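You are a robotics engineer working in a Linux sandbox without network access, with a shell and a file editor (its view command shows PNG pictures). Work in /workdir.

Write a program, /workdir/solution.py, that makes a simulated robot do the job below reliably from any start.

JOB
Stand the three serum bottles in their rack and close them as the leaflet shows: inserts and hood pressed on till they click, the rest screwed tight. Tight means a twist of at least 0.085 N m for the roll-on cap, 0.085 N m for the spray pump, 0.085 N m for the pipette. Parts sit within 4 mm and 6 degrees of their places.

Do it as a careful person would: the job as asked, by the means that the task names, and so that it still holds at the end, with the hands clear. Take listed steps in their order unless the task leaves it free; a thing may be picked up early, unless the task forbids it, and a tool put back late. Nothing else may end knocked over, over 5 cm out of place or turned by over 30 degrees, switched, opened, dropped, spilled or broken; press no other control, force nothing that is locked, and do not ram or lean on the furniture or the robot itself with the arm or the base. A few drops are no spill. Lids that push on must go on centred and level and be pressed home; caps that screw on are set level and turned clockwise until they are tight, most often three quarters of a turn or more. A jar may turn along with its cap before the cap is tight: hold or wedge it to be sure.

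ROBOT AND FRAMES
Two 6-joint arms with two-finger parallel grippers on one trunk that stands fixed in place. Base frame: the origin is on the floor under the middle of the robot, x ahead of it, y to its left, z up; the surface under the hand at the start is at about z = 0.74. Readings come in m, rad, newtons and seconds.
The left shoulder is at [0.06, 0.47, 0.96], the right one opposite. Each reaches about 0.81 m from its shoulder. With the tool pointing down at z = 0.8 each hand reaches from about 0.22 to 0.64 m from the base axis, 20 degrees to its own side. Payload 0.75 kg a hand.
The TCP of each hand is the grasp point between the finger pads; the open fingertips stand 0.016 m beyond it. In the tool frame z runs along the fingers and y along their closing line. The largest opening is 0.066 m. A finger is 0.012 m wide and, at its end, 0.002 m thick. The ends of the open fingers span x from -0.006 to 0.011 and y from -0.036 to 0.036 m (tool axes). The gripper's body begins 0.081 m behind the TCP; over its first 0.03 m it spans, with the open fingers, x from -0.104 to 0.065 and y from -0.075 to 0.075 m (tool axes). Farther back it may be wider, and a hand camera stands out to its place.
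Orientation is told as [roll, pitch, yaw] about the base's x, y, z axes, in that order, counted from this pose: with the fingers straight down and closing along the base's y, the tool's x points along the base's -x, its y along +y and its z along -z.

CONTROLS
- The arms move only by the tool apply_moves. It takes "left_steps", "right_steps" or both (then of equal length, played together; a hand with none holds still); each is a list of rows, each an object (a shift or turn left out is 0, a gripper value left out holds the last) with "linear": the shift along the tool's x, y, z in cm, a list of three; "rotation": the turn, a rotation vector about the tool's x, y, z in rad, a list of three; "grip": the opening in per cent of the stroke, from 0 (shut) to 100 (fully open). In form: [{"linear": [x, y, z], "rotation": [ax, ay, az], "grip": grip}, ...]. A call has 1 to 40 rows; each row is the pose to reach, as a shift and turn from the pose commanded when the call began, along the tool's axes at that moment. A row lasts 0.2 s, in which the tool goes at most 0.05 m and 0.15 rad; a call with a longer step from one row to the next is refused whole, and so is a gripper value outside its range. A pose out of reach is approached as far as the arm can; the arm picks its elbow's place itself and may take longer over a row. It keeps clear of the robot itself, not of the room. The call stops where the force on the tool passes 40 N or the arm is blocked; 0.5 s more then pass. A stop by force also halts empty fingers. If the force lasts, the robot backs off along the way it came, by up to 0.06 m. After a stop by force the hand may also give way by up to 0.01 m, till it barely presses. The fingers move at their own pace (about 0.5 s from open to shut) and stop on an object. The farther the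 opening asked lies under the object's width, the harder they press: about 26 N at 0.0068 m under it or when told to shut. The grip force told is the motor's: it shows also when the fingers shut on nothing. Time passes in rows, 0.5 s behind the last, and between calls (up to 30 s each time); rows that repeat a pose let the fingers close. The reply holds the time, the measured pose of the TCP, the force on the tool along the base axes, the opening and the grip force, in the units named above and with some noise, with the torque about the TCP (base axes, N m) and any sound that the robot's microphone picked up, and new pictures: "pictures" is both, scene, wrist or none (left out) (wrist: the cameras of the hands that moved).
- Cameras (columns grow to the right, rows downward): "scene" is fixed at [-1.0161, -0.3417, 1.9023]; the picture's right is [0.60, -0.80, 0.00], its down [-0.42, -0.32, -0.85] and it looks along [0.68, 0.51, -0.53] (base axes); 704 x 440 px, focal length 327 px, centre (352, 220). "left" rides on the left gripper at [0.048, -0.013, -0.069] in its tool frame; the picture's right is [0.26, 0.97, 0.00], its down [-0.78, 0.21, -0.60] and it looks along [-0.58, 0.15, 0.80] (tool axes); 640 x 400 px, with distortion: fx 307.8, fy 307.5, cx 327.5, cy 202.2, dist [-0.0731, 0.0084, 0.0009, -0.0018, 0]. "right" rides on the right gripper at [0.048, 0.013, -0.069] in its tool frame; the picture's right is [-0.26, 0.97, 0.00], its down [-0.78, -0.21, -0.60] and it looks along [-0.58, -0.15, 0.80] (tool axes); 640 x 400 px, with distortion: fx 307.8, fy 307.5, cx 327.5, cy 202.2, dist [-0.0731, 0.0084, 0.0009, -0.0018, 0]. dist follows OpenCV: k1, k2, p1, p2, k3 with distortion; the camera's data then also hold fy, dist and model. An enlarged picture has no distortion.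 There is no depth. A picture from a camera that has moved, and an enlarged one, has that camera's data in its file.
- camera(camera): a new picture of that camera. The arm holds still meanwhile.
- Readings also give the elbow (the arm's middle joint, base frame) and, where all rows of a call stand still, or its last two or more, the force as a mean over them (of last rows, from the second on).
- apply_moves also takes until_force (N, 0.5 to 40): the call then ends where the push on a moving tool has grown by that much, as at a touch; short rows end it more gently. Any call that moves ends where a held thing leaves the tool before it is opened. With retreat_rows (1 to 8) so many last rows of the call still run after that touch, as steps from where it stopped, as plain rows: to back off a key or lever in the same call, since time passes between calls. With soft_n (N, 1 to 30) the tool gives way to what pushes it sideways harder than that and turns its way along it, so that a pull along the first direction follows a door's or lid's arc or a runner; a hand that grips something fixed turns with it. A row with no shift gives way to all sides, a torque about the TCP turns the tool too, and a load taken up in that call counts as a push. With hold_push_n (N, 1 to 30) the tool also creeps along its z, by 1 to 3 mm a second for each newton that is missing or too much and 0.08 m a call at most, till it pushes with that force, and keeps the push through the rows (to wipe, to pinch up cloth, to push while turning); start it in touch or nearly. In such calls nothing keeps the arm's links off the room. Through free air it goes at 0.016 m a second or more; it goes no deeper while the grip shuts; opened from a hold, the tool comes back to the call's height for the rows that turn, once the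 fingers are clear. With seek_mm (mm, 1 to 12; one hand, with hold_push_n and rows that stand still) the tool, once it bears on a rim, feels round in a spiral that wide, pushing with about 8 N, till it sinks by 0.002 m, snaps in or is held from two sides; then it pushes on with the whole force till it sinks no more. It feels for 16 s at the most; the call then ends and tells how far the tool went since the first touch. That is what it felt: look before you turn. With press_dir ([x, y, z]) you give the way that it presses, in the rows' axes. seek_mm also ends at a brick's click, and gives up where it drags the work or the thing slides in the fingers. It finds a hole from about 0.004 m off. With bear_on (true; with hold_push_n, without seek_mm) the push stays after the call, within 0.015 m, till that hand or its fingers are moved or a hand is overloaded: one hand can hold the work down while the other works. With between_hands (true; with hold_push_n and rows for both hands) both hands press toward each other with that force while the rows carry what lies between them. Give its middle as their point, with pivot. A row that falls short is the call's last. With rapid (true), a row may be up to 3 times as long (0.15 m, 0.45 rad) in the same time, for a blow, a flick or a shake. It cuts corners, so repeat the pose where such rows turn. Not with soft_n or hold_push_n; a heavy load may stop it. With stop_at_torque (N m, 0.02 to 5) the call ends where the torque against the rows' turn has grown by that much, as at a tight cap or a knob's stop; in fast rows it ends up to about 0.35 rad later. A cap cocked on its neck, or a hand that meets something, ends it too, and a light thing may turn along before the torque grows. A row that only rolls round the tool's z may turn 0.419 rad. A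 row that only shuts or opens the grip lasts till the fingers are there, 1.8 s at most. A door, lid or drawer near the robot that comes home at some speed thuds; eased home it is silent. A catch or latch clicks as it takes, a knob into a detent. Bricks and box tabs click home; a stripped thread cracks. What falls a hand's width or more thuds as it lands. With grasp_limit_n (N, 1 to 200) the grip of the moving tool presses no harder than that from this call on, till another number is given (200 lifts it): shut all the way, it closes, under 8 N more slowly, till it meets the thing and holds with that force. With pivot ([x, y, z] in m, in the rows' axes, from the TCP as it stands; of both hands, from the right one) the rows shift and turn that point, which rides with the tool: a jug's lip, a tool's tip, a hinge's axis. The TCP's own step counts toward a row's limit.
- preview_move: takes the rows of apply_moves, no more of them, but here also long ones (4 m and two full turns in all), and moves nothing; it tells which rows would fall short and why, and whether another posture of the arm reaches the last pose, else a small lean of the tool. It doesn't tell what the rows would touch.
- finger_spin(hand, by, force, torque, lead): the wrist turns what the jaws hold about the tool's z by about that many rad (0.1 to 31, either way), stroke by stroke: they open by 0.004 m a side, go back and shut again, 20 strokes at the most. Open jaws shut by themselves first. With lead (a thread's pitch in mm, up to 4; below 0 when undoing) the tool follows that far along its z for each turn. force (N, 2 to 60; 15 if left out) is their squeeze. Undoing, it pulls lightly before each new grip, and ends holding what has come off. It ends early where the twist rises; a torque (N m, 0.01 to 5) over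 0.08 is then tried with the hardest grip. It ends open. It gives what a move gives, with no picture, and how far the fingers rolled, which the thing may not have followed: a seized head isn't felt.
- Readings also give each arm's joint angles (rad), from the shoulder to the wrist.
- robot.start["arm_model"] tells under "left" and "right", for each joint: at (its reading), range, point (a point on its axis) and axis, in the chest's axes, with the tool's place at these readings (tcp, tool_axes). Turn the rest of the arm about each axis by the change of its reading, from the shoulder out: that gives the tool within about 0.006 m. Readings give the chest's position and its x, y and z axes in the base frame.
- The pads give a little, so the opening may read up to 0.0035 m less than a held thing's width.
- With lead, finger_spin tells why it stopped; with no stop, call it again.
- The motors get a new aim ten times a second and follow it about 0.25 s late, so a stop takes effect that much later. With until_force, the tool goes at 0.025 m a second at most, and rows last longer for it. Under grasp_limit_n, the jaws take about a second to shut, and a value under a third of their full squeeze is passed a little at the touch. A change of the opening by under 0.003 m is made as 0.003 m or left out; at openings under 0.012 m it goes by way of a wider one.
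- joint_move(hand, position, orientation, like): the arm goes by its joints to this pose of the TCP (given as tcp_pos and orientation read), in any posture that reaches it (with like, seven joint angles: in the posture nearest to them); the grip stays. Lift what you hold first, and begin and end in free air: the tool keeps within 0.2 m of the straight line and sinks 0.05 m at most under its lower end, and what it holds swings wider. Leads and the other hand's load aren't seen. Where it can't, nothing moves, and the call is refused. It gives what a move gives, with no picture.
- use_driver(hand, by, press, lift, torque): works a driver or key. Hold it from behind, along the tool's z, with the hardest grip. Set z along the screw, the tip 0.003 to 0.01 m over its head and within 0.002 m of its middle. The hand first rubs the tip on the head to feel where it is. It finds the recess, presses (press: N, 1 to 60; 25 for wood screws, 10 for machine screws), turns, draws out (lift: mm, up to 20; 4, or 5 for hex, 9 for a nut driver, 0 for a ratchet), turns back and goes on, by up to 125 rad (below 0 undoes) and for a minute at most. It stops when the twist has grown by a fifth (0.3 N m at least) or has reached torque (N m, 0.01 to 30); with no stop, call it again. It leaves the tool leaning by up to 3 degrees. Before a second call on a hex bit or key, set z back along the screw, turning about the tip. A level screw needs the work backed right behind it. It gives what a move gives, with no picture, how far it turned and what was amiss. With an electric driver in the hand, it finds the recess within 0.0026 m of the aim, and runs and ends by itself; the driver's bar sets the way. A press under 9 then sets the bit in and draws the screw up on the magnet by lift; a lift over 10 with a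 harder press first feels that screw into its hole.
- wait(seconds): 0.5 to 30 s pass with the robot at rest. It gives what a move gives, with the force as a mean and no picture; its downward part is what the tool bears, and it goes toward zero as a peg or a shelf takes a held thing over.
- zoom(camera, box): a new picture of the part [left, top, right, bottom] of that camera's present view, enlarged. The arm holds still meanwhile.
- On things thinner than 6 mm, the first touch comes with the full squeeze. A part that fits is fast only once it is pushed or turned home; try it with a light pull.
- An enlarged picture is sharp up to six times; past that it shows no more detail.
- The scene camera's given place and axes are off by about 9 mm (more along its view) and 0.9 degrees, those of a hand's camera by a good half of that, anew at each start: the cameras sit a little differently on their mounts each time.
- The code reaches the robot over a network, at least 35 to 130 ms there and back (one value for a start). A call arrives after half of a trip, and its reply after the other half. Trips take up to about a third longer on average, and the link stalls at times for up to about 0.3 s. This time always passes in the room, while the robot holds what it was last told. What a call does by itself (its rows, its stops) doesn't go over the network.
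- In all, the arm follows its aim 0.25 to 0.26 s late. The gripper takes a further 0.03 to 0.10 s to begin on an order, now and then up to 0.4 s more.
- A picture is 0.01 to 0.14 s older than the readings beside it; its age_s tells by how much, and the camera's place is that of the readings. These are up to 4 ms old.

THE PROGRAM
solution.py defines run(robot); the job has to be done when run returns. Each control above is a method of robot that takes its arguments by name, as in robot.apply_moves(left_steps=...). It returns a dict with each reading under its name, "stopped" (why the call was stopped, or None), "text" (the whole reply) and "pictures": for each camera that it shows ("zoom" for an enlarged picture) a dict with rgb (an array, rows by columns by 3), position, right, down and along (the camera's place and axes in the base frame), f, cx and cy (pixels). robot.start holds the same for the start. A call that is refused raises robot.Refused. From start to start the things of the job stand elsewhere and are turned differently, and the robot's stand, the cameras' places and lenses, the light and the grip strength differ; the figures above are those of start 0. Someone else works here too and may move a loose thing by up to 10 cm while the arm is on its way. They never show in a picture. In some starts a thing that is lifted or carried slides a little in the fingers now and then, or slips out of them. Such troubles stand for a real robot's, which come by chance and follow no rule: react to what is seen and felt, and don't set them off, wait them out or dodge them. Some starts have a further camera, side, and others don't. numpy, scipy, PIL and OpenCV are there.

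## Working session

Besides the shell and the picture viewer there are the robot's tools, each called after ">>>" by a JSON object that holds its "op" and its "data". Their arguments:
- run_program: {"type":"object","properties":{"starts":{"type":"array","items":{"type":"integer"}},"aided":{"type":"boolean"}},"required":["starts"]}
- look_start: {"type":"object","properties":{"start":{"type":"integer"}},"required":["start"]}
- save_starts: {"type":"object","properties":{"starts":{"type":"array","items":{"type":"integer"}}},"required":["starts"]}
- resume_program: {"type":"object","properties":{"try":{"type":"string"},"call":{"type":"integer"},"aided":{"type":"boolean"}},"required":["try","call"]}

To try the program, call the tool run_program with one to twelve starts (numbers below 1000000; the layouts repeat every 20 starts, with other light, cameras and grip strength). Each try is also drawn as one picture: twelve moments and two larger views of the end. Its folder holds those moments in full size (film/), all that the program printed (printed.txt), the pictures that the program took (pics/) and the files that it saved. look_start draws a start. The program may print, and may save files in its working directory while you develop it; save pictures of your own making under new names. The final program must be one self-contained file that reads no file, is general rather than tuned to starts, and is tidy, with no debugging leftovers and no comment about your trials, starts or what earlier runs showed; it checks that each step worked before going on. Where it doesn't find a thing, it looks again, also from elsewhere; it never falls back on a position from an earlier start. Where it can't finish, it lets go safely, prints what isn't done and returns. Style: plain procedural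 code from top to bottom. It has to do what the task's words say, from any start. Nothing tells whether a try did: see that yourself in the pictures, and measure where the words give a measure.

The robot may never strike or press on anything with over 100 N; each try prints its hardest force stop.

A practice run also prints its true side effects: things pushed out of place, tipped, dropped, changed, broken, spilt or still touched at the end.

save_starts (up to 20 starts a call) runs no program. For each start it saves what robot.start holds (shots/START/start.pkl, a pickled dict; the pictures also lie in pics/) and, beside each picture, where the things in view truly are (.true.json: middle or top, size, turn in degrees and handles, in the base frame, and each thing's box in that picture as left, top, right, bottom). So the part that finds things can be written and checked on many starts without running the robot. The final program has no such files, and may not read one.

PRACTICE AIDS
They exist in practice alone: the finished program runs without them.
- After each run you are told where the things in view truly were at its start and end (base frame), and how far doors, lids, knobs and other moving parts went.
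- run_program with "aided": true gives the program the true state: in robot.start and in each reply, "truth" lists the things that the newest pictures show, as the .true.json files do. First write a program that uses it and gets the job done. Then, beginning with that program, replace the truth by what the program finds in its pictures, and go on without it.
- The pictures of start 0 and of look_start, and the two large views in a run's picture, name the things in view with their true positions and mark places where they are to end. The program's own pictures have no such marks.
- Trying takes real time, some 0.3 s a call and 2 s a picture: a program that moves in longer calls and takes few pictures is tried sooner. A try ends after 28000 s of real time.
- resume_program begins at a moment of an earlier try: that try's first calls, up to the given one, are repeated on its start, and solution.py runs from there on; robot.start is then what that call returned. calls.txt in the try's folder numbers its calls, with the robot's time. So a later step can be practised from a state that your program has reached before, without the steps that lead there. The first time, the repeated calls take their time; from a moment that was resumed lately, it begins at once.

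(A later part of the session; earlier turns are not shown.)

```bash
cd /workdir; cat src/b_vision.py
```

```text
# ------------------------------------------------------------------ shapes

def loft(rings, bore=(), creases=(), glass=0, stretch=0):
    """A solid given by rings (height, half width[, corner radius]) in mm, from the bottom up.

    bore lists further circles (height, radius, facing) that show from above or below, and creases
    the rings whose whole edge shows. Up to the height glass it is clear; stretch lengthens it along x.
    """
    rings = np.array([(r[0], r[1], r[-1]) for r in rings], float) * MM
    around = (np.arange(48) + 0.5) * 2 * np.pi / 48
    spokes = np.c_[np.cos(around), np.sin(around)]
    mesh = np.array([np.c_[spokes * corner + np.sign(spokes) * (half - corner + np.array([stretch * MM, 0])),
                           np.full(48, z)] for z, half, corner in rings])
    after = np.roll(mesh, -1, axis=1)
    normals = unit(np.cross(after[1:] - mesh[:-1], mesh[1:] - after[:-1]))
    return dict(rings=rings, mesh=mesh, normals=normals, creases=creases, glass=glass * MM, stretch=stretch * MM,
                height=rings[-1, 0], radius=rings[:, 1].max(), middle=UP * (rings[-1, 0] + glass * MM) / 2,
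                bore=np.array(bore, float).reshape(-1, 3) * [MM, MM, 1])


def depth_in(shape, points):
    """How far these points, given in the shape's frame, lie inside it."""
    z, half, corner = shape['rings'].T
    z = z + np.arange(len(z)) * 1e-9
    half, corner = np.interp(points[..., 2], z, half), np.interp(points[..., 2], z, corner)
    a, b = np.abs(points[..., 0]) - half - shape['stretch'] + corner, np.abs(points[..., 1]) - half + corner
    sideways = corner - np.hypot(np.maximum(a, 0), np.maximum(b, 0)) - np.minimum(np.maximum(a, b), 0)
    return np.minimum(sideways, np.minimum(points[..., 2] - z[0], z[-1] - points[..., 2]))


def hidden_by(shape, eye, points):
    """Which points the shape hides from the eye; all in the shape's frame."""
    along = np.r_[0.4, 0.8, 1.4, 2.2, np.arange(3, 30, 1.5), np.arange(30, 110, 3)] * MM
    rays = points[:, None] + unit(eye - points)[:, None] * along[:, None]
    return (depth_in(shape, rays) > 0.15 * MM).any(axis=1)


def shape_edges(shape, eye):
    """Points on the edges that show from the eye, and the edges' directions there."""
    mesh = shape['mesh']
    after = np.roll(mesh, -1, axis=1)
    facing = np.sum(shape['normals'] * (eye - mesh[:-1]), axis=2) > 0
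    before = np.roll(facing, 1, axis=1)
    upright = facing != before
    starts, ends = [mesh[:-1][upright]], [mesh[1:][upright]]
    below = np.vstack([np.full(mesh.shape[1], eye[2] < 0), facing])
    above = np.vstack([facing, np.full(mesh.shape[1], eye[2] > shape['height'])])
    level = (above != below) | np.isin(np.arange(len(mesh)), shape['creases'])[:, None] & above
    starts.append(mesh[level])
    ends.append(after[level])
    around = np.linspace(0, 2 * np.pi, 49)
    for z, radius, way in shape['bore']:
        if way * unit(eye - z * UP)[2] > 0.25:
            circle = np.c_[radius * np.cos(around), radius * np.sin(around), np.full(49, z)]
            starts.append(circle[:-1])
            ends.append(circle[1:])
    starts, ends = np.vstack(starts), np.vstack(ends)
    counts = np.diff(np.floor(np.cumsum(np.linalg.norm(ends - starts, axis=1)) / (1.1 * MM)).astype(int), prepend=0)
    index = np.repeat(np.arange(len(starts)), counts)
    share = (np.arange(len(index)) - np.repeat(np.cumsum(counts) - counts, counts) + 0.5) / counts[index]
    points = starts[index] + (ends - starts)[index] * share[:, None]
    seen = ~hidden_by(shape, eye, points) & (points[:, 2] >= shape['glass'])
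    return points[seen], unit(ends - starts)[index][seen]


def rectangle(x, y, length, width, spacing):
    corners = np.array([[-1, -1], [1, -1], [1, 1], [-1, 1], [-1, -1]]) * [length / 2, width / 2] + [x, y]
    rows = []
    for a, b in zip(corners, corners[1:]):
        for u in np.linspace(0.12, 0.88, max(2, int(np.linalg.norm(b - a) / spacing))):
            rows.append([*(a + (b - a) * u), RACK_HEIGHT, *unit(b - a), 0])
    return np.array(rows)


RACK_LENGTH, RACK_WIDTH, RACK_HEIGHT = 0.19, 0.076, 0.034
POCKET_WIDTH, POCKET_FLOOR, STRIPE_Y = 0.0332, 0.012, -0.029
POCKET_X = {'lemon': -0.06, 'rose': 0.0, 'turmeric': 0.06}
RACK_EDGES = np.vstack([rectangle(0, 0, RACK_LENGTH, RACK_WIDTH, 0.004)]
                       + [rectangle(x, 0, POCKET_WIDTH, POCKET_WIDTH, 0.003) for x in POCKET_X.values()]
                       + [rectangle(x, STRIPE_Y, 0.046, 0.008, 0.004) for x in POCKET_X.values()])

BOTTLE = loft([(0, 14.2, 1.2), (0.6, 15.4, 2.4), (2.2, 16, 3), (54.6, 16, 3), (56.4, 15.3, 2.3), (57.1, 13.6, 0.6),
               (57.1, 9.1), (71.4, 9.1), (72, 8.5)], bore=[(72, 6.2, 1)])
SHAPES = {
    'rack': loft([(0, 38, 0), (34, 38, 0)], stretch=57),
    'lemon': BOTTLE, 'rose': BOTTLE, 'turmeric': BOTTLE,
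    'roller': loft([(0, 5.3), (0.8, 5.95), (8, 5.95), (8, 8.65), (16, 8.65), (19, 6.3), (19, 4.6), (21, 3.6),
                    (22.4, 2.1), (23, 0.3)], creases=(3,)),
    'wiper': loft([(0, 5.3), (0.8, 5.95), (9, 5.95), (9, 8.85), (13, 8.85)], bore=[(13, 6, 1), (0, 3.8, -1)],
                  creases=(4,)),
    'cap': loft([(0, 12.5), (33, 12.5), (34, 11.5)], bore=[(0, 10.2, -1)]),
    'pump': loft([(0, 1.8), (45.5, 1.8), (45.5, 12.55), (63.3, 12.55), (63.9, 12), (63.9, 9.1), (70.7, 9.1),
                  (70.7, 6.9), (84.7, 6.9), (85.5, 6.1)], creases=(2,)),
    'hood': loft([(0, 11.6), (25.3, 11.6), (26.3, 10.6)], bore=[(0, 9.4, -1)], creases=(2,)),
    'pipette': loft([(0, 1.3), (8, 2.8), (46.7, 2.8), (46.7, 12.45), (65.5, 12.45), (66.1, 11.8), (66.1, 5.85),
                     (74.5, 5.9), (79, 7.3), (88.5, 7.3), (92.3, 5.1), (94.1, 1.5)], glass=46.6),
}
BOTTLES = ('lemon', 'rose', 'turmeric')


# ---------------------------------------------------------------- pictures

def develop(hand, raw):
    """A smoothed picture without distortion, with what is needed to measure in it."""
    lens = np.array([[raw['f'], 0, raw['cx']], [0, raw.get('fy', raw['f']), raw['cy']], [0, 0, 1.0]])
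    image = np.ascontiguousarray(raw['rgb']).astype(np.uint16) * 16
    if raw.get('dist') is not None:
        image = cv2.undistort(image, lens, np.array(raw['dist'], float))
    return dict(hand=hand, image=cv2.GaussianBlur(image, (0, 0), 0.8), lens=lens, q=ARM[hand]['q'].copy(),
                width=ARM[hand]['width'])


def project(picture, points):
    """Pixels of points that are given in the camera's frame."""
    lens = picture['lens']
    return points[..., :2] / np.maximum(points[..., 2:], 1e-3) * lens[[0, 1], [0, 1]] + lens[:2, 2]


def sample(image, pixels, outside=0):
    """The image's values at an array (a, b, 2) of pixels."""
    pixels = pixels.astype(np.float32)
    return cv2.remap(image, pixels[..., 0], pixels[..., 1], cv2.INTER_LINEAR,
                     borderMode=cv2.BORDER_CONSTANT, borderValue=(outside,) * 4)


def edge_normals(picture, points, runs):
    pixels = project(picture, points)
    along = unit(project(picture, points + runs * 1e-4) - pixels)
    return pixels, np.c_[-along[:, 1], along[:, 0]]


def edges_along(picture, pixels, normals, reach):
    """Steps along the normals, and at each the strength of an edge there and its exact place."""
    steps = np.arange(-np.ceil(reach) - 1.5, np.ceil(reach) + 1.6, 0.5)
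    along = np.c_[-normals[:, 1], normals[:, 0]]
    profiles = sum(sample(picture['image'], (pixels + k * along)[:, None] + steps[:, None] * normals[:, None])
                   for k in (-1.5, 0, 1.5)) / 48
    slope = np.linalg.norm(profiles[:, 4:] - profiles[:, :-4], axis=2)
    change = np.log(profiles[:, 4:] + 12) - np.log(profiles[:, :-4] + 12)
    light = change.mean(axis=2)
    strengths = np.hypot(light, 2 * np.linalg.norm(change - light[..., None], axis=2))[:, 1:-1] / 2
    a, b, c = slope[:, :-2], slope[:, 1:-1], slope[:, 2:]
    places = steps[3:-3] + np.clip(0.25 * (a - c) / np.minimum(a - 2 * b + c, -1e-6), -0.5, 0.5)
    return steps[3:-3], strengths * (b >= a) * (b >= c), places


def nearest_edges(steps, strengths, places):
    """How far along each normal the nearest clear edge lies, and how strong it is."""
    best = (np.minimum(strengths, 0.25) * np.exp(-(steps / steps[-1]) ** 2)).argmax(axis=1)
    return places[np.arange(len(best)), best], strengths[np.arange(len(best)), best]


def pixel_rates(picture, points, normals):
    """How fast each edge moves along its normal as its point moves in the camera's frame."""
    across = normals * picture['lens'][[0, 1], [0, 1]] / points[:, 2:]
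    return np.c_[across, -np.sum(across * points[:, :2], axis=1) / points[:, 2]]


# Sections of a finger: z, lowest x, highest x and thickness, in the tool frame.
FINGER = np.array([(-81, -20, 20, 22), (-60, -29, 28, 22), (-45, -24, 29, 22), (-35, -20.5, 20, 21),
                   (-12, -12, 14.2, 14.7), (16, -2.2, 8.6, 2.3)]) * MM
FINGER_LINES = np.array([[(-2.14, 0.09, 14), (-16.28, 4.06, -25)], [(0.5, -0.04, 16), (7.5, -0.04, 15.94)],
                         [(8.71, 2.82, 14), (13.94, 14.15, -12)]]) * MM


def finger_corners(width, side):
    return np.array([[(x, side * (width / 2 + y), z) for x in (low, high) for y in (0, thick)]
                     for z, low, high, thick in FINGER])


def finger_mask(picture):
    """Per pixel: 0 clear of the fingers, 1 near their outline, 2 well inside it."""
    arm = ARM[picture['hand']]
    if picture.get('finger_margin') != arm['finger_margin']:
        mask = np.zeros(picture['image'].shape[:2], np.uint8)
        for side in (-1, 1):
            pixels = project(picture, carry(inverse(arm['mount']), finger_corners(picture['width'], side)[1:]))
            for pair in zip(pixels, pixels[1:]):
                cv2.fillConvexPoly(mask, cv2.convexHull(np.clip(np.vstack(pair), -2e4, 2e4).astype(np.int32)), 1)
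        margin = arm['finger_margin'] * picture['lens'][0, 0]
        outside, inside = (cv2.distanceTransform(m, cv2.DIST_L2, 3) for m in (1 - mask, mask))
        picture.update(fingers=(outside < margin).astype(np.uint8) + (inside > margin), finger_margin=arm['finger_margin'])
    return picture['fingers']


def behind_finger(picture, points):
    """Which points, given in the camera's frame, a finger hides."""
    shares = np.linspace(0.02, 0.105, 44)[:, None] / np.linalg.norm(points, axis=1)
    rays = carry(ARM[picture['hand']]['mount'], points * np.minimum(shares, 1)[..., None])
    low, high, thick = (np.interp(rays[..., 2], FINGER[:, 0], FINGER[:, k]) for k in (1, 2, 3))
    across = np.abs(rays[..., 1]) - picture['width'] / 2
    return ((rays[..., 2] < FINGER[-1, 0]) & (rays[..., 0] > low) & (rays[..., 0] < high)
            & (across > 0.8 * MM) & (across < thick)).any(axis=0)


def in_view(picture, points, pixels):
    """Which points, given in the camera's frame, show clear of the fingers and the border."""
    height, width = picture['image'].shape[:2]
    inside = (points[:, 2] > 0.02) & (pixels > 6).all(axis=1) & (pixels < (width - 7, height - 7)).all(axis=1)
    cover = value_at(finger_mask(picture), pixels)
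    near = (np.linalg.norm(points, axis=1) < 0.105) & (cover == 2)
    if near.any():
        near[near] = ~behind_finger(picture, points[near])
    return inside & ((cover == 0) | near)


def value_at(image, pixels):
    index = np.clip(pixels + 0.5, 0, np.array(image.shape[1::-1]) - 1).astype(int)
    return image[index[..., 1], index[..., 0]]


def finger_edges(width):
    shares = np.linspace(0, 1, 14)[:, None]
    points, runs = [], []
    for side in (-1, 1):
        for a, b in FINGER_LINES:
            points.append((a + (b - a) * shares + [0, width / 2, 0]) * [1, side, 1])
            runs.append(np.tile(unit(b - a) * [1, side, 1], (len(shares), 1)))
    return np.vstack(points), np.vstack(runs)


# ----------------------------------------------------------------- colours

TABLE, PALE, BLACK, YELLOW, PINK, BROWN, BLUE, OTHER, UNSEEN = range(9)
# log(red / green) and log(blue / green), counted from the table's own colour
HUES = [(TABLE, 0.02, 0.01), (TABLE, -0.05, -0.04), (PALE, 0.18, 0.15), (PALE, 0.2, 0.04), (PALE, 0.08, 0.22),
        (YELLOW, 0.24, -0.36), (YELLOW, 0.3, -0.65), (YELLOW, 0.4, -1.1), (PINK, 0.4, 0.22), (PINK, 0.7, 0.3),
        (BROWN, 0.38, -0.1), (BROWN, 0.62, -0.28), (BLUE, -0.2, 0.36), (BLUE, -0.6, 0.6), (OTHER, -0.26, -0.42),
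        (OTHER, 0.05, -0.3)]


def tints(picture):
    logs = np.log(picture['image'] / np.float32(16) + 6)
    return np.dstack([logs[..., 0] - logs[..., 1], logs[..., 2] - logs[..., 1], logs[..., 1]])


def learn_table_colour(hand, pictures):
    """Takes the commonest colour below the hand for the table's."""
    xs, ys = np.meshgrid(np.arange(0.3, 0.58, 0.004), np.arange(-0.5, 0.2, 0.004))
    places = np.c_[xs.ravel(), ys.ravel(), np.full(xs.size, WORLD['table'])]
    found = []
    for picture in pictures:
        points = carry(inverse(camera_of(picture)), places)
        pixels = project(picture, points)
        found.append(value_at(tints(picture), pixels)[in_view(picture, points, pixels)])
    found = np.vstack(found)
    colour = np.median(found, axis=0)
    for _ in range(5):
        distance = np.linalg.norm((found - colour) * [1, 1, 0.2], axis=1)
        colour = np.median(found[distance <= np.percentile(distance, 50)], axis=0)
    ARM[hand]['table_colour'] = colour.astype(np.float32)


def colours(picture):
    """The colour class of each pixel."""
    if 'colours' not in picture:
        tint = tints(picture) - ARM[picture['hand']]['table_colour']
        some = tint[::6, ::6][(finger_mask(picture)[::6, ::6] == 0) & (tint[::6, ::6, 2] > -0.8)]
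        cast = np.zeros(3, np.float32)
        for radius in (0.13, 0.1, 0.07, 0.05):
            alike = some[np.linalg.norm((some - cast)[:, :2], axis=1) < radius]
            cast = np.median(alike, axis=0) if len(alike) > 200 else cast
        tint -= cast
        distances = [(tint[..., 0] - u) ** 2 + (tint[..., 1] - v) ** 2 for _, u, v in HUES]
        labels = np.array([hue[0] for hue in HUES], np.uint8)[np.argmin(distances, axis=0)]
        labels[(tint[..., 2] < -0.85) & (labels == PALE) | (tint[..., 2] < -1.3) & (labels == TABLE)] = BLACK
        picture['colours'] = labels
    labels = picture['colours'].copy()
    labels[finger_mask(picture) > 0] = UNSEEN
    return labels


def camera_of(picture):
    return true_camera(picture['hand'], picture['q'])


def from_above(picture, image, corner, step, size, outside):
    """The image as it falls on a level plane: rows run along y and columns along x from a corner."""
    to_camera = inverse(camera_of(picture))
    mapping = picture['lens'] @ np.c_[to_camera[:3, :2] * step, carry(to_camera, corner)]
    view = cv2.warpPerspective(image, mapping, size, flags=cv2.INTER_NEAREST | cv2.WARP_INVERSE_MAP,
                               borderValue=outside)
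    view[mapping[2, 0] * np.arange(size[0]) + mapping[2, 1] * np.arange(size[1])[:, None] + mapping[2, 2] < 0.02] = outside
    return view


# ------------------------------------------------------------ fitting models

def compare_edges(picture, camera, pose, points, runs, reach, screens):
    """Compares a model's edges with a picture; screens are the (shape, pose) of things in the way.

    Gives the points that show, how their pixels move as they move, and the edges found near them.
    """
    to_camera = inverse(camera) @ pose
    seen = carry(to_camera, points)
    pixels, normals = edge_normals(picture, seen, runs @ to_camera[:3, :3].T)
    shows = in_view(picture, seen, pixels) if len(points) else np.zeros(0, bool)
    for shape, place in screens:
        if shows.any():
            back = inverse(place)
            shows[shows] = ~screened(shape, carry(back, camera[:3, 3]), carry(back @ pose, points[shows]))
    if shows.sum() < 5:
        return None
    rates = pixel_rates(picture, seen[shows], normals[shows]) @ to_camera[:3, :3]
    return points[shows], rates, edges_along(picture, pixels[shows], normals[shows], reach)


def screened(shape, eye, points):
    """Which points a shape that stands apart hides from the eye; all in the shape's frame."""
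    middle = UP * shape['height'] / 2
    radius = np.linalg.norm([shape['radius'] + shape['stretch'], shape['radius'], middle[2]])
    ways, lengths = unit(points - eye), np.linalg.norm(points - eye, axis=1)
    along = ways @ (middle - eye)
    hit = np.linalg.norm(eye + ways * along[:, None] - middle, axis=1) < radius
    along = np.minimum(along[hit, None] + np.arange(-radius, radius, 3 * MM), lengths[hit, None] - 2 * MM)
    hit[hit] = (depth_in(shape, eye + ways[hit, None] * along[..., None]) > -0.7 * MM).any(axis=1)
    return hit


def boldest_step(sightings, doubts, state):
    """The step, out of many tried, that lays the model on the strongest edges."""
    rates, merits = [], []
    for rate, (steps, strengths, _), _ in sightings:
        merit = ndimage.maximum_filter1d(np.minimum(strengths, 0.12), 1 + 2 * (len(steps) // 24), axis=1)
        merit = cv2.resize(ndimage.gaussian_filter1d(merit, len(steps) / 30, axis=1), (41, len(merit)))
        merits.append(np.pad(merit - merit.mean(axis=1, keepdims=True), ((0, 0), (1, 1)))[::2])
        rates.append(rate[::2, :6] / steps[-1] * 20)
    rates, merits = np.vstack(rates), np.vstack(merits)
    size = np.minimum(doubts[:6], 12 / (np.sqrt(np.mean(rates ** 2, axis=0)) + 1e-9))
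    best = np.zeros(6)
    for share in (1, 0.4, 0.15):
        trials = best + np.r_[np.zeros((1, 6)), WORLD['chance'].normal(size=(500, 6))] * size * share
        scores = merits[np.arange(len(merits)), np.clip(trials @ rates.T + 21.5, 0, 42).astype(int)].mean(axis=1)
        best = trials[np.argmax(scores - 0.0005 * np.sum(((state[:6] + trials) / doubts[:6]) ** 2, axis=1))]
    return np.r_[best, np.zeros(len(state) - 6)]


def closest_step(sightings, doubts, state):
    """The step that lays the model on its nearest edges."""
    rates, misses, weights = [], [], []
    for rate, edges, scale in sightings:
        miss, strength = nearest_edges(*edges)
        noise = max(0.35 * edges[0][-1] - 0.2, 0.15 * MM * scale)
        rates.append(rate / noise)
        misses.append(miss / noise)
        weights.append(np.clip((strength - 0.012) / 0.05, 0, 1) * min(0.5, 60 / len(miss)))
    rates, misses, weights = np.vstack(rates), np.concatenate(misses), np.concatenate(weights)
    step = np.zeros(len(state))
    for _ in range(6):
        trust = weights / (1 + ((misses - rates @ step) / 2) ** 2) ** 2
        step = np.linalg.solve(rates.T @ (rates * trust[:, None]) + np.diag(doubts ** -2),
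                               rates.T @ (trust * misses) - state / doubts ** 2)
    return step


def fit_pose(views, edges_of, pose, spread, centre, bold=(), close=(2, 1.4, 1, 0.7, 0.6), slack=0.5, screens=()):
    """Fits a model's pose to the edges in these (picture, camera pose) views.

    spread tells how far the pose may be off along and about its own axes through centre. bold and
    close tell how far the edges are sought in each round, and slack how far a camera may be off (mm).
    Gives the pose and the share of its edges that were met.
    """
    doubts = np.r_[spread, np.full(3 * len(views), slack * MM)] + 1e-7
    state = np.zeros(len(doubts))
    for reach, stepper in [(r, boldest_step) for r in bold] + [(r, closest_step) for r in close]:
        sightings = []
        for k, (picture, camera) in enumerate(views):
            own = slice(6 + 3 * k, 9 + 3 * k)
            camera = shifted(camera, -pose[:3, :3] @ state[own])
            eye = carry(inverse(pose), camera[:3, 3])
            scale = picture['lens'][0, 0] / np.linalg.norm(eye - centre)
            found = compare_edges(picture, camera, pose, *edges_of(eye), np.clip(reach * MM * scale, 2, 60), screens)
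            if found:
                points, rate, edges = found
                rates = np.zeros((len(points), len(state)))
                rates[:, :3], rates[:, 3:6], rates[:, own] = rate, np.cross(points - centre, rate), rate
                sightings.append((rates, edges, scale))
        if not sightings:
            return pose, 0.0
        step = stepper(sightings, doubts, state)
        state += step
        pose = pose @ frame(rot(step[3:6]), step[:3] + centre - rot(step[3:6]) @ centre)
    met = [(strength > 0.025) & (np.abs(miss) < max(0.8, 0.45 * MM * scale))
           for _, edges, scale in sightings for miss, strength in [nearest_edges(*edges)]]
    return pose, sum(m.sum() for m in met) / max(sum(len(m) for m in met), 30)


def rack_edges(eye):
    return RACK_EDGES[:, :3], RACK_EDGES[:, 3:]


def rack_pattern(turn, step):
    """Weights for the pale plate and its three stripes, as seen from above."""
    span = np.arange(-0.12, 0.1201, step)
    xs, ys = np.meshgrid(span, span)
    x, y = xs * np.cos(turn) + ys * np.sin(turn), ys * np.cos(turn) - xs * np.sin(turn)
    beyond = np.maximum(np.abs(x) - RACK_LENGTH / 2, np.abs(y) - RACK_WIDTH / 2)
    stripes = [(np.abs(x - at) < 0.021) & (np.abs(y - STRIPE_Y) < 0.005) for at in POCKET_X.values()]
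    pockets = np.any([(np.abs(x - at) < 0.016) & (np.abs(y) < 0.016) for at in POCKET_X.values()], axis=0)
    plate, rim = (beyond < 0) & ~np.any(stripes, axis=0) & ~pockets, (beyond > 0.003) & (beyond < 0.018)
    return [(plate / plate.sum() - 0.8 * rim / rim.sum()).astype(np.float32)] + [
        (0.3 * stripe / stripe.sum()).astype(np.float32) for stripe in stripes]


def spot_rack(picture, near=None):
    """The rack's pose as this one picture shows it, and the share of its edges that were met."""
    step, top = 0.003, WORLD['table'] + RACK_HEIGHT
    if near is None:
        corner, size, turns = np.array([0.15, -0.65, top]), (220, 330), np.radians(np.arange(0, 360, 6))
    else:
        corner, size = np.array([near[0, 3] - 0.2, near[1, 3] - 0.2, top]), (134, 134)
        turns = heading(near[:3, 0]) + np.radians(np.arange(-15, 16, 3))
    view = from_above(picture, colours(picture), corner, step, size, UNSEEN)
    layers = [(view == colour).astype(np.float32) for colour in (PALE, YELLOW, PINK, BROWN)]
    best = (0, None)
    for turn in turns:
        score = sum(cv2.filter2D(layer, -1, weights, borderType=cv2.BORDER_CONSTANT)
                    for layer, weights in zip(layers, rack_pattern(turn, step)))
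        row, column = np.unravel_index(score.argmax(), score.shape)
        if score[row, column] > best[0]:
            best = score[row, column], frame(rot_z(turn), corner + [column * step, row * step, -RACK_HEIGHT])
    if best[0] < 0.5:
        return None, 0
    return fit_pose([(picture, camera_of(picture))], rack_edges, best[1], [0.02, 0.02, 0.03, 0.15, 0.15, 0.1],
                    UP * RACK_HEIGHT, close=(8, 6, 5, 4, 3, 2, 1.5, 1, 1), slack=0)
```

```bash
cd /workdir; cat src/c_motion.py src/d_calibrate.py
```

```text
# -------------------------------------------------------- what is in the way

MAP_CORNER, MAP_STEP, MAP_SIZE = np.array([0.0, -0.9]), 0.003, (330, 600)
MAP_LEVELS = np.arange(0.004, 0.3, 0.008)
MAP_CELLS = np.dstack(np.meshgrid(np.arange(MAP_SIZE[0]), np.arange(MAP_SIZE[1]))) * MAP_STEP + MAP_CORNER


def disc(radius):
    size = 2 * int(round(radius / MAP_STEP)) + 1
    return cv2.getStructuringElement(cv2.MORPH_ELLIPSE, (size, size))


def carve(picture):
    """Marks as empty all the space through which this picture shows bare table."""
    labels = colours(picture)
    light = cv2.GaussianBlur(tints(picture)[..., 2], (0, 0), 1.0)
    slope = np.hypot(*np.gradient(light))
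    table = (labels == TABLE) & (slope < 0.012 + 2.5 * np.median(slope[labels == TABLE][::7]))
    table = cv2.morphologyEx(table.astype(np.uint8), cv2.MORPH_OPEN, cv2.getStructuringElement(cv2.MORPH_ELLIPSE, (9, 9)))
    _, patches, sizes, _ = cv2.connectedComponentsWithStats(table)
    table = cv2.erode(table * (sizes[patches, cv2.CC_STAT_AREA] > 1500), np.ones((3, 3), np.uint8))
    for empty, level in zip(WORLD['empty'], MAP_LEVELS):
        empty |= from_above(picture, table, np.r_[MAP_CORNER, WORLD['table'] + level], MAP_STEP, MAP_SIZE, 0)


def carved_heights():
    """How high things may stand at each cell; what hides the table's far side is taken to lean back."""
    empty = WORLD['empty']
    clear = np.minimum.reduce([empty[k:len(empty) - 3 + k] for k in range(4)]) > 0
    heights = np.where(clear.any(axis=0), MAP_LEVELS[clear.argmax(axis=0)], MAP_LEVELS[-1])
    heights[heights == MAP_LEVELS[0]] = 0
    heights = cv2.morphologyEx(heights, cv2.MORPH_OPEN, np.ones((3, 3), np.uint8))
    bare = cv2.morphologyEx(empty[0], cv2.MORPH_OPEN, disc(0.006))
    _, patches, sizes, _ = cv2.connectedComponentsWithStats(bare)
    bare = (bare > 0) & (sizes[patches, cv2.CC_STAT_AREA] > 1000)
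    table = cv2.fillConvexPoly(np.zeros_like(empty[0]), cv2.convexHull(cv2.findNonZero(bare.astype(np.uint8))), 1)
    WORLD['top'] = cv2.erode(table, disc(0.003))
    columns = np.arange(MAP_SIZE[0])
    begun = np.maximum.accumulate(WORLD['top'], axis=1) > 0
    last_bare = np.maximum.accumulate(np.where(bare | ~begun, columns, 0), axis=1)
    leaning = np.where(begun, np.maximum(0.065, 0.015 + 1.7 * MAP_STEP * (columns - last_bare)), 0)
    beside = cv2.dilate(table.max(axis=1, keepdims=True), np.ones((41, 1), np.uint8)) == 0
    at_robot = MAP_CELLS[..., 0] < 0.15
    return np.where(beside | at_robot, MAP_LEVELS[-1], np.minimum(heights, leaning)).astype(np.float32)


def solid_points(shape, spacing=2.5 * MM):
    """Points all over a thing's surface, in its own frame."""
    mesh = shape['mesh']
    mesh = np.concatenate([mesh[:1] * [0, 0, 1], mesh, mesh[-1:] * [0, 0, 1]])
    rings = np.array([a + (b - a) * u for a, b in zip(mesh, mesh[1:])
                      for u in np.linspace(0, 1, 2 + int(np.linalg.norm(b - a, axis=1).max() / spacing))])
    sides = np.roll(rings, 1, axis=1) - rings
    shares = np.linspace(0, 1, 2 + int(np.linalg.norm(sides, axis=2).max() / spacing))
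    points = (rings + sides * shares[:, None, None, None]).reshape(-1, 3)
    return points[np.unique(np.round(points / spacing), axis=0, return_index=True)[1]]


SOLIDS = {name: solid_points(shape) for name, shape in SHAPES.items()}


def cells_of(points):
    index = np.clip((points[..., :2] - MAP_CORNER) / MAP_STEP + 0.5, 0, np.array(MAP_SIZE) - 1).astype(int)
    return index[..., 1], index[..., 0]


def heights_of(names):
    heights = np.zeros(MAP_SIZE[::-1], np.float32)
    for name in names:
        points = carry(THINGS[name], SOLIDS[name])
        np.maximum.at(heights, cells_of(points), points[:, 2] - WORLD['table'])
    return cv2.morphologyEx(heights, cv2.MORPH_CLOSE, np.ones((3, 3), np.uint8))


def obstacles(leave_out=(), margin=0.003):
    """Height maps, grown by the margin for the fingers and by more for the gripper's body."""
    heights = np.maximum(WORLD['heights'], heights_of(name for name in THINGS if name not in leave_out))
    heights = np.where(heights > 0, heights + margin, 0).astype(np.float32)
    return cv2.dilate(heights, disc(margin)), cv2.dilate(heights, disc(margin + 0.006)) + 0.002


def body_points():
    """Points on the gripper's rail, its cameras and the wrist, in the tool frame."""
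    outlines = [(75, [(-17, -76), (17, -76), (17, -98), (-17, -98)]),
                (24, [(17, -84), (44, -80), (56, -69), (67, -80), (54, -92), (17, -132), (-76, -138), (-106, -121),
                      (-101, -95), (-60, -108), (-37, -86)]),
                (40, [(-40, -132), (40, -132), (40, -225), (-40, -225)])]
    points = []
    for half, outline in outlines:
        for a, b in zip(np.array(outline), np.roll(outline, 1, axis=0)):
            points += [(x, y, z) for x, z in np.linspace(a, b, 1 + int(np.linalg.norm(b - a) / 15), endpoint=False)
                       for y in np.linspace(-half, half, 2 + half // 8)]
    return np.array(points) * MM


BODY = body_points()


def finger_points(width):
    points = []
    for z in np.r_[16:-20:-4, -20:-82:-7] * MM:
        low, high, thick = (np.interp(z, FINGER[:, 0], FINGER[:, k]) for k in (1, 2, 3))
        points += [(x, side * (width / 2 + y), z) for side in (-1, 1)
                   for x in np.linspace(low, high, 5) for y in (0, thick / 2, thick)]
    return np.array(points)


def headroom(poses, maps, fingers, body=BODY):
    """How far the gripper stays above the maps at each tool pose; below zero it touches."""
    poses = np.asarray(poses)
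    rooms = []
    for heights, points in zip(maps, (fingers, body)):
        placed = points @ poses[:, :3, :3].transpose(0, 2, 1) + poses[:, None, :3, 3]
        rooms.append((placed[..., 2] - WORLD['table'] - heights[cells_of(placed)]).min(axis=1))
    return np.minimum(*rooms)


def hand_points(hand):
    """The fingers and what they hold, in the tool frame."""
    arm = ARM[hand]
    points = finger_points(arm['width'])
    return np.vstack([points, carry(arm['grip'], SOLIDS[arm['held']][::3])]) if arm['held'] else points


# ------------------------------------------------------------ getting about

def comfortable(hand, q, spare=0.0):
    """Whether the joints are in range, the elbow and the wrist well bent, and the trunk well clear."""
    if q is None or not in_range(q) or q[2] < 0.5 + spare or not 0.28 + spare / 2 < q[4] < JOINT_HIGH[4] - spare / 2:
        return False
    wrist = chain(hand, q)[1]
    return wrist[0] > 0.15 and np.hypot(*wrist[:2]) > 0.24 + 0.2 * spare


def reach(hand, pose, spare=0.0):
    """The joint readings for this true tool pose, with the wrist bent down, or None."""
    options = postures(hand, pose)
    q = options[0] - ARM[hand]['offset'] if options else None
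    return q if comfortable(hand, q, spare) else None


def raised(hand, q, height):
    """Joint readings that bring the tool up by this much, drawing it in as far as need be."""
    pose = true_tool(hand, q)
    inward = unit((ARM[hand]['shoulder'] - chain(hand, q)[1]) * [1, 1, 0])
    for draw in (0, 0.02, 0.05, 0.1):
        higher = reach(hand, shifted(pose, UP * height + inward * draw))
        if higher is not None:
            return higher
    return None


def travel(hand, goal, margin=0.012, pace=1.0):
    """Takes the arm to these joint readings by the lowest way that is clear."""
    start, points = ARM[hand]['q'], hand_points(hand)
    wide, tight = obstacles(margin=margin), obstacles(margin=0)
    rises = sorted(((a, b) for a in (0, 0.03, 0.07, 0.12, 0.2) for b in (0, 0.03, 0.07, 0.12, 0.2)), key=sum)
    best = (np.inf, None)
    for first, last in rises:
        stops = [start] + [raised(hand, q, rise) for q, rise in ((start, first), (goal, last)) if rise] + [goal]
        if any(q is None for q in stops):
            continue
        poses = np.array([true_tool(hand, a + (b - a) * u) for a, b in zip(stops, stops[1:])
                          for u in np.linspace(0, 1, 4 + int(np.abs(b - a).max() / 0.025))])
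        moves = [np.linalg.norm(poses[:, :3, 3] - end[:3, 3], axis=1)
                 + 0.1 * np.linalg.norm(poses[:, :3, :3] - end[:3, :3], axis=(1, 2)) for end in poses[[0, -1]]]
        away = np.minimum(*moves)
        room = headroom(poses, tight, points)
        wanted = np.minimum(min(room[0], room[-1]) + 0.3 * away - 0.002, margin)
        lack = max((wanted - room).max(), -headroom(poses, wide, points)[away > 0.05].min(initial=1))
        best = min(best, (lack, stops), key=lambda option: option[0])
        if lack <= 0:
            break
    if best[0] > 0.006:
        raise Trouble('there is no clear way for the %s arm' % hand)
    path = [q for a, b in zip(best[1], best[1][1:]) for q in joint_path(hand, a, b, pace)]
    reply = follow(hand, path)
    if reply['stopped']:
        raise Trouble('the %s arm was stopped on its way: %s' % (hand, reply['stopped']))


def parked(hand):
    return postures(hand, frame(TOOL_DOWN, ARM[hand]['shoulder'] + [0.27, 0.04 * SIDE[hand], 0.13]))[0]


def take_turn(hand):
    """Parks the other arm, so that this one has the table to itself."""
    other = HANDS[1 - HANDS.index(hand)]
    if np.abs(ARM[other]['q'] - parked(other)).max() > 0.1:
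        travel(other, parked(other))


def look(hand):
    reply = play(hand, [ARM[hand]['command']], pictures='wrist')
    return develop(hand, reply['pictures'][hand])


def viewpoints(hand, target, distances, margin, lean=0.7, count=500):
    """Clear joint readings from which the hand's camera sees the target above its fingers."""
    chance, mount = WORLD['chance'], ARM[hand]['mount']
    outward = heading(target - ARM[hand]['shoulder'])
    found = []
    for _ in range(count):
        way = chance.uniform(0, 2 * np.pi)
        tilt = lean * np.sqrt(chance.uniform()) * np.array([np.cos(way), np.sin(way), 0])
        turn = rot(tilt) @ rot_z(outward + chance.uniform(-2.4, 2.4)) @ TOOL_DOWN
        ray = unit(np.array([0.06 * -SIDE[hand], -0.3, 1]))
        place = target - turn @ carry(mount, ray * chance.uniform(*distances))
        q = reach(hand, frame(turn, place), 0.1)
        if q is not None and abs(q[3]) < 1.3 and (turn @ mount[:3, :3] @ ray)[2] < -np.cos(lean + 0.1):
            found.append(q)
    if not found:
        return []
    rooms = headroom([true_tool(hand, q) for q in found], obstacles(margin=margin), hand_points(hand))
    return [q for q, room in zip(found, rooms) if room > margin]


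def most_varied(hand, options, count, features):
    """So many of these joint readings, as unlike as can be, in a short order to visit them."""
    if not options:
        return []
    features = np.array([features(q) for q in options])
    chosen = [int(np.argmin([np.abs(q - ARM[hand]['q']).sum() for q in options]))]
    while len(chosen) < min(count, len(options)):
        chosen.append(int(np.linalg.norm(features[:, None] - features[chosen], axis=2).min(axis=1).argmax()))
    left, tour = [options[k] for k in chosen], [ARM[hand]['q']]
    while left:
        tour.append(left.pop(int(np.argmin([np.abs(q - tour[-1]).sum() for q in left]))))
    return tour[1:]


def pictures_of(hand, target, distances, count, margin=0.015, lean=0.7):
    """Pictures of a place from several sides."""
    options = viewpoints(hand, target, distances, margin, lean)
    pictures = []
    for q in most_varied(hand, options, count, lambda q: unit(true_camera(hand, q)[:3, 3] - target)):
        travel(hand, q)
        pictures.append(look(hand))
    return pictures


def enlarge(picture, place, radius):
    """An enlarged picture of a place that this picture, the hand's latest, shows."""
    point = carry(inverse(camera_of(picture)), place)
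    size = np.array(picture['image'].shape[1::-1])
    half = np.clip(radius * picture['lens'][0, 0] / point[2] / size[1], 1 / 10, 1 / 2) * size
    middle = np.clip(project(picture, point), half, size - half)
    reply = call('zoom', camera=picture['hand'], box=[int(v) for v in (*(middle - half), *(middle + half))])
    return develop(picture['hand'], reply['pictures']['zoom'])


# ------------------------------------------------------------- calibration

def finger_marks(picture, reach):
    """Where the fingers' edges are seen: model points, their pixels and the edges' normals."""
    points, runs = finger_edges(picture['width'])
    to_camera = inverse(ARM[picture['hand']]['mount'])
    pixels, normals = edge_normals(picture, carry(to_camera, points), runs @ to_camera[:3, :3].T)
    dark = np.percentile(value_at(picture['image'], np.argwhere(finger_mask(picture) == 2)[::20, ::-1]), 70)
    capped = dict(picture, image=np.minimum(picture['image'], np.uint16(dark + 500))) if reach > 4 else picture
    misses, strengths = nearest_edges(*edges_along(capped, pixels, normals, reach))
    good = (strengths > 0.1) & (pixels > 8).all(axis=1) & (pixels < np.array(picture['image'].shape[1::-1]) - 9).all(axis=1)
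    return points[good], (pixels + normals * misses[:, None])[good], normals[good]


def fit_arms(sights, reach):
    """Fits the joints' offsets, the cameras' mounts and the rack's place to all that was seen.

    A sight is a picture and the rack's pose in its camera's frame. Gives each sight's miss.
    """
    marks = {hand: [(picture, *finger_marks(picture, reach)) for picture, _ in sights if picture['hand'] == hand][-8:]
             for hand in HANDS}
    centre = frame(place=(0, 0, RACK_HEIGHT))

    def unpack(x):
        for k, hand in enumerate(HANDS):
            ARM[hand]['offset'] = x[12 * k:12 * k + 6]
            ARM[hand]['mount'] = nudged(drawn_mount(hand), x[12 * k + 6:12 * k + 12])
        THINGS['rack'] = frame(rot_z(x[27]), x[24:27])
        WORLD['table'] = x[26]

    def rack_misses():
        return np.array([gap(camera_of(picture) @ seen @ centre, THINGS['rack'] @ centre) for picture, seen in sights])

    def residuals(x):
        unpack(x)
        priors = x[:24] / np.tile([0.035, 0.008, 0.008, 0.06, 0.03, 0.05] + [0.004] * 3 + [0.006] * 3, 2)
        parts = [(rack_misses() / ([0.0005] * 3 + [0.004] * 3)).ravel(), priors, [(x[26] - 0.74) / 0.004]]
        for hand in HANDS:
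            to_camera = inverse(ARM[hand]['mount'])
            for picture, points, pixels, normals in marks[hand]:
                misses = np.sum((project(picture, carry(to_camera, points)) - pixels) * normals, axis=1)
                parts.append(misses / (0.5 * reach + 1))
        return np.concatenate(parts)

    x = np.concatenate([np.r_[ARM[hand]['offset'], gap(ARM[hand]['mount'], drawn_mount(hand))] for hand in HANDS]
                       + [THINGS['rack'][:3, 3], [heading(THINGS['rack'][:3, 0])]])
    unpack(least_squares(residuals, x, x_scale=0.01, loss='soft_l1', max_nfev=12).x)
    return np.linalg.norm(rack_misses()[:, :3], axis=1)


def first_look():
    """Pictures from high above; they give the table's colour, a rough map and the rack."""
    pictures = []
    for hand in HANDS:
        take_turn(hand)
        own = []
        for x, y in ((0.5, 0.05), (0.36, -0.05), (0.38, 0.2), (0.52, 0.2), (0.5, 0.38), (0.36, 0.42)):
            own += pictures_of(hand, np.array([x, -SIDE[hand] * y, WORLD['table']]), (0.41, 0.45), 1, lean=0.45)
        learn_table_colour(hand, own)
        pictures += own
    for picture in pictures:
        carve(picture)
    WORLD['heights'] = np.maximum(cv2.dilate(carved_heights(), disc(0.03)), 0.12)
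    return pictures


def calibrate(pictures):
    """Measures the rack from many postures of each arm, and gives all pictures taken."""
    spotted = [spot_rack(picture) for picture in pictures]
    THINGS['rack'], share = max(spotted, key=lambda found: found[1])
    if share < 0.6:
        del THINGS['rack']
        raise Trouble('the rack was not found')
    sights = []
    for hand in HANDS[::-1]:
        take_turn(hand)
        target = THINGS['rack'][:3, 3] + UP * RACK_HEIGHT
        options = viewpoints(hand, target, (0.24, 0.42), 0.015, 0.85, 2500)
        for q in most_varied(hand, options, 14, lambda q: q * [3, 2, 2, 1.5, 1.5, 0.8]):
            travel(hand, q)
            pictures.append(look(hand))
            pose, share = spot_rack(pictures[-1], THINGS['rack'])
            if share > 0.7:
                sights.append((pictures[-1], inverse(camera_of(pictures[-1])) @ pose))
        if sum(picture['hand'] == hand for picture, _ in sights) < 5:
            raise Trouble('the %s camera did not see the rack well' % hand)
    for reach in (30, 20, 10, 4, 2):
        misses = fit_arms(sights, reach)
    if np.percentile(misses, 75) > 2.5 * MM:
        raise Trouble('the views of the rack do not agree')
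    for hand in HANDS:
        ARM[hand]['finger_margin'] = 0.015
    return pictures
```

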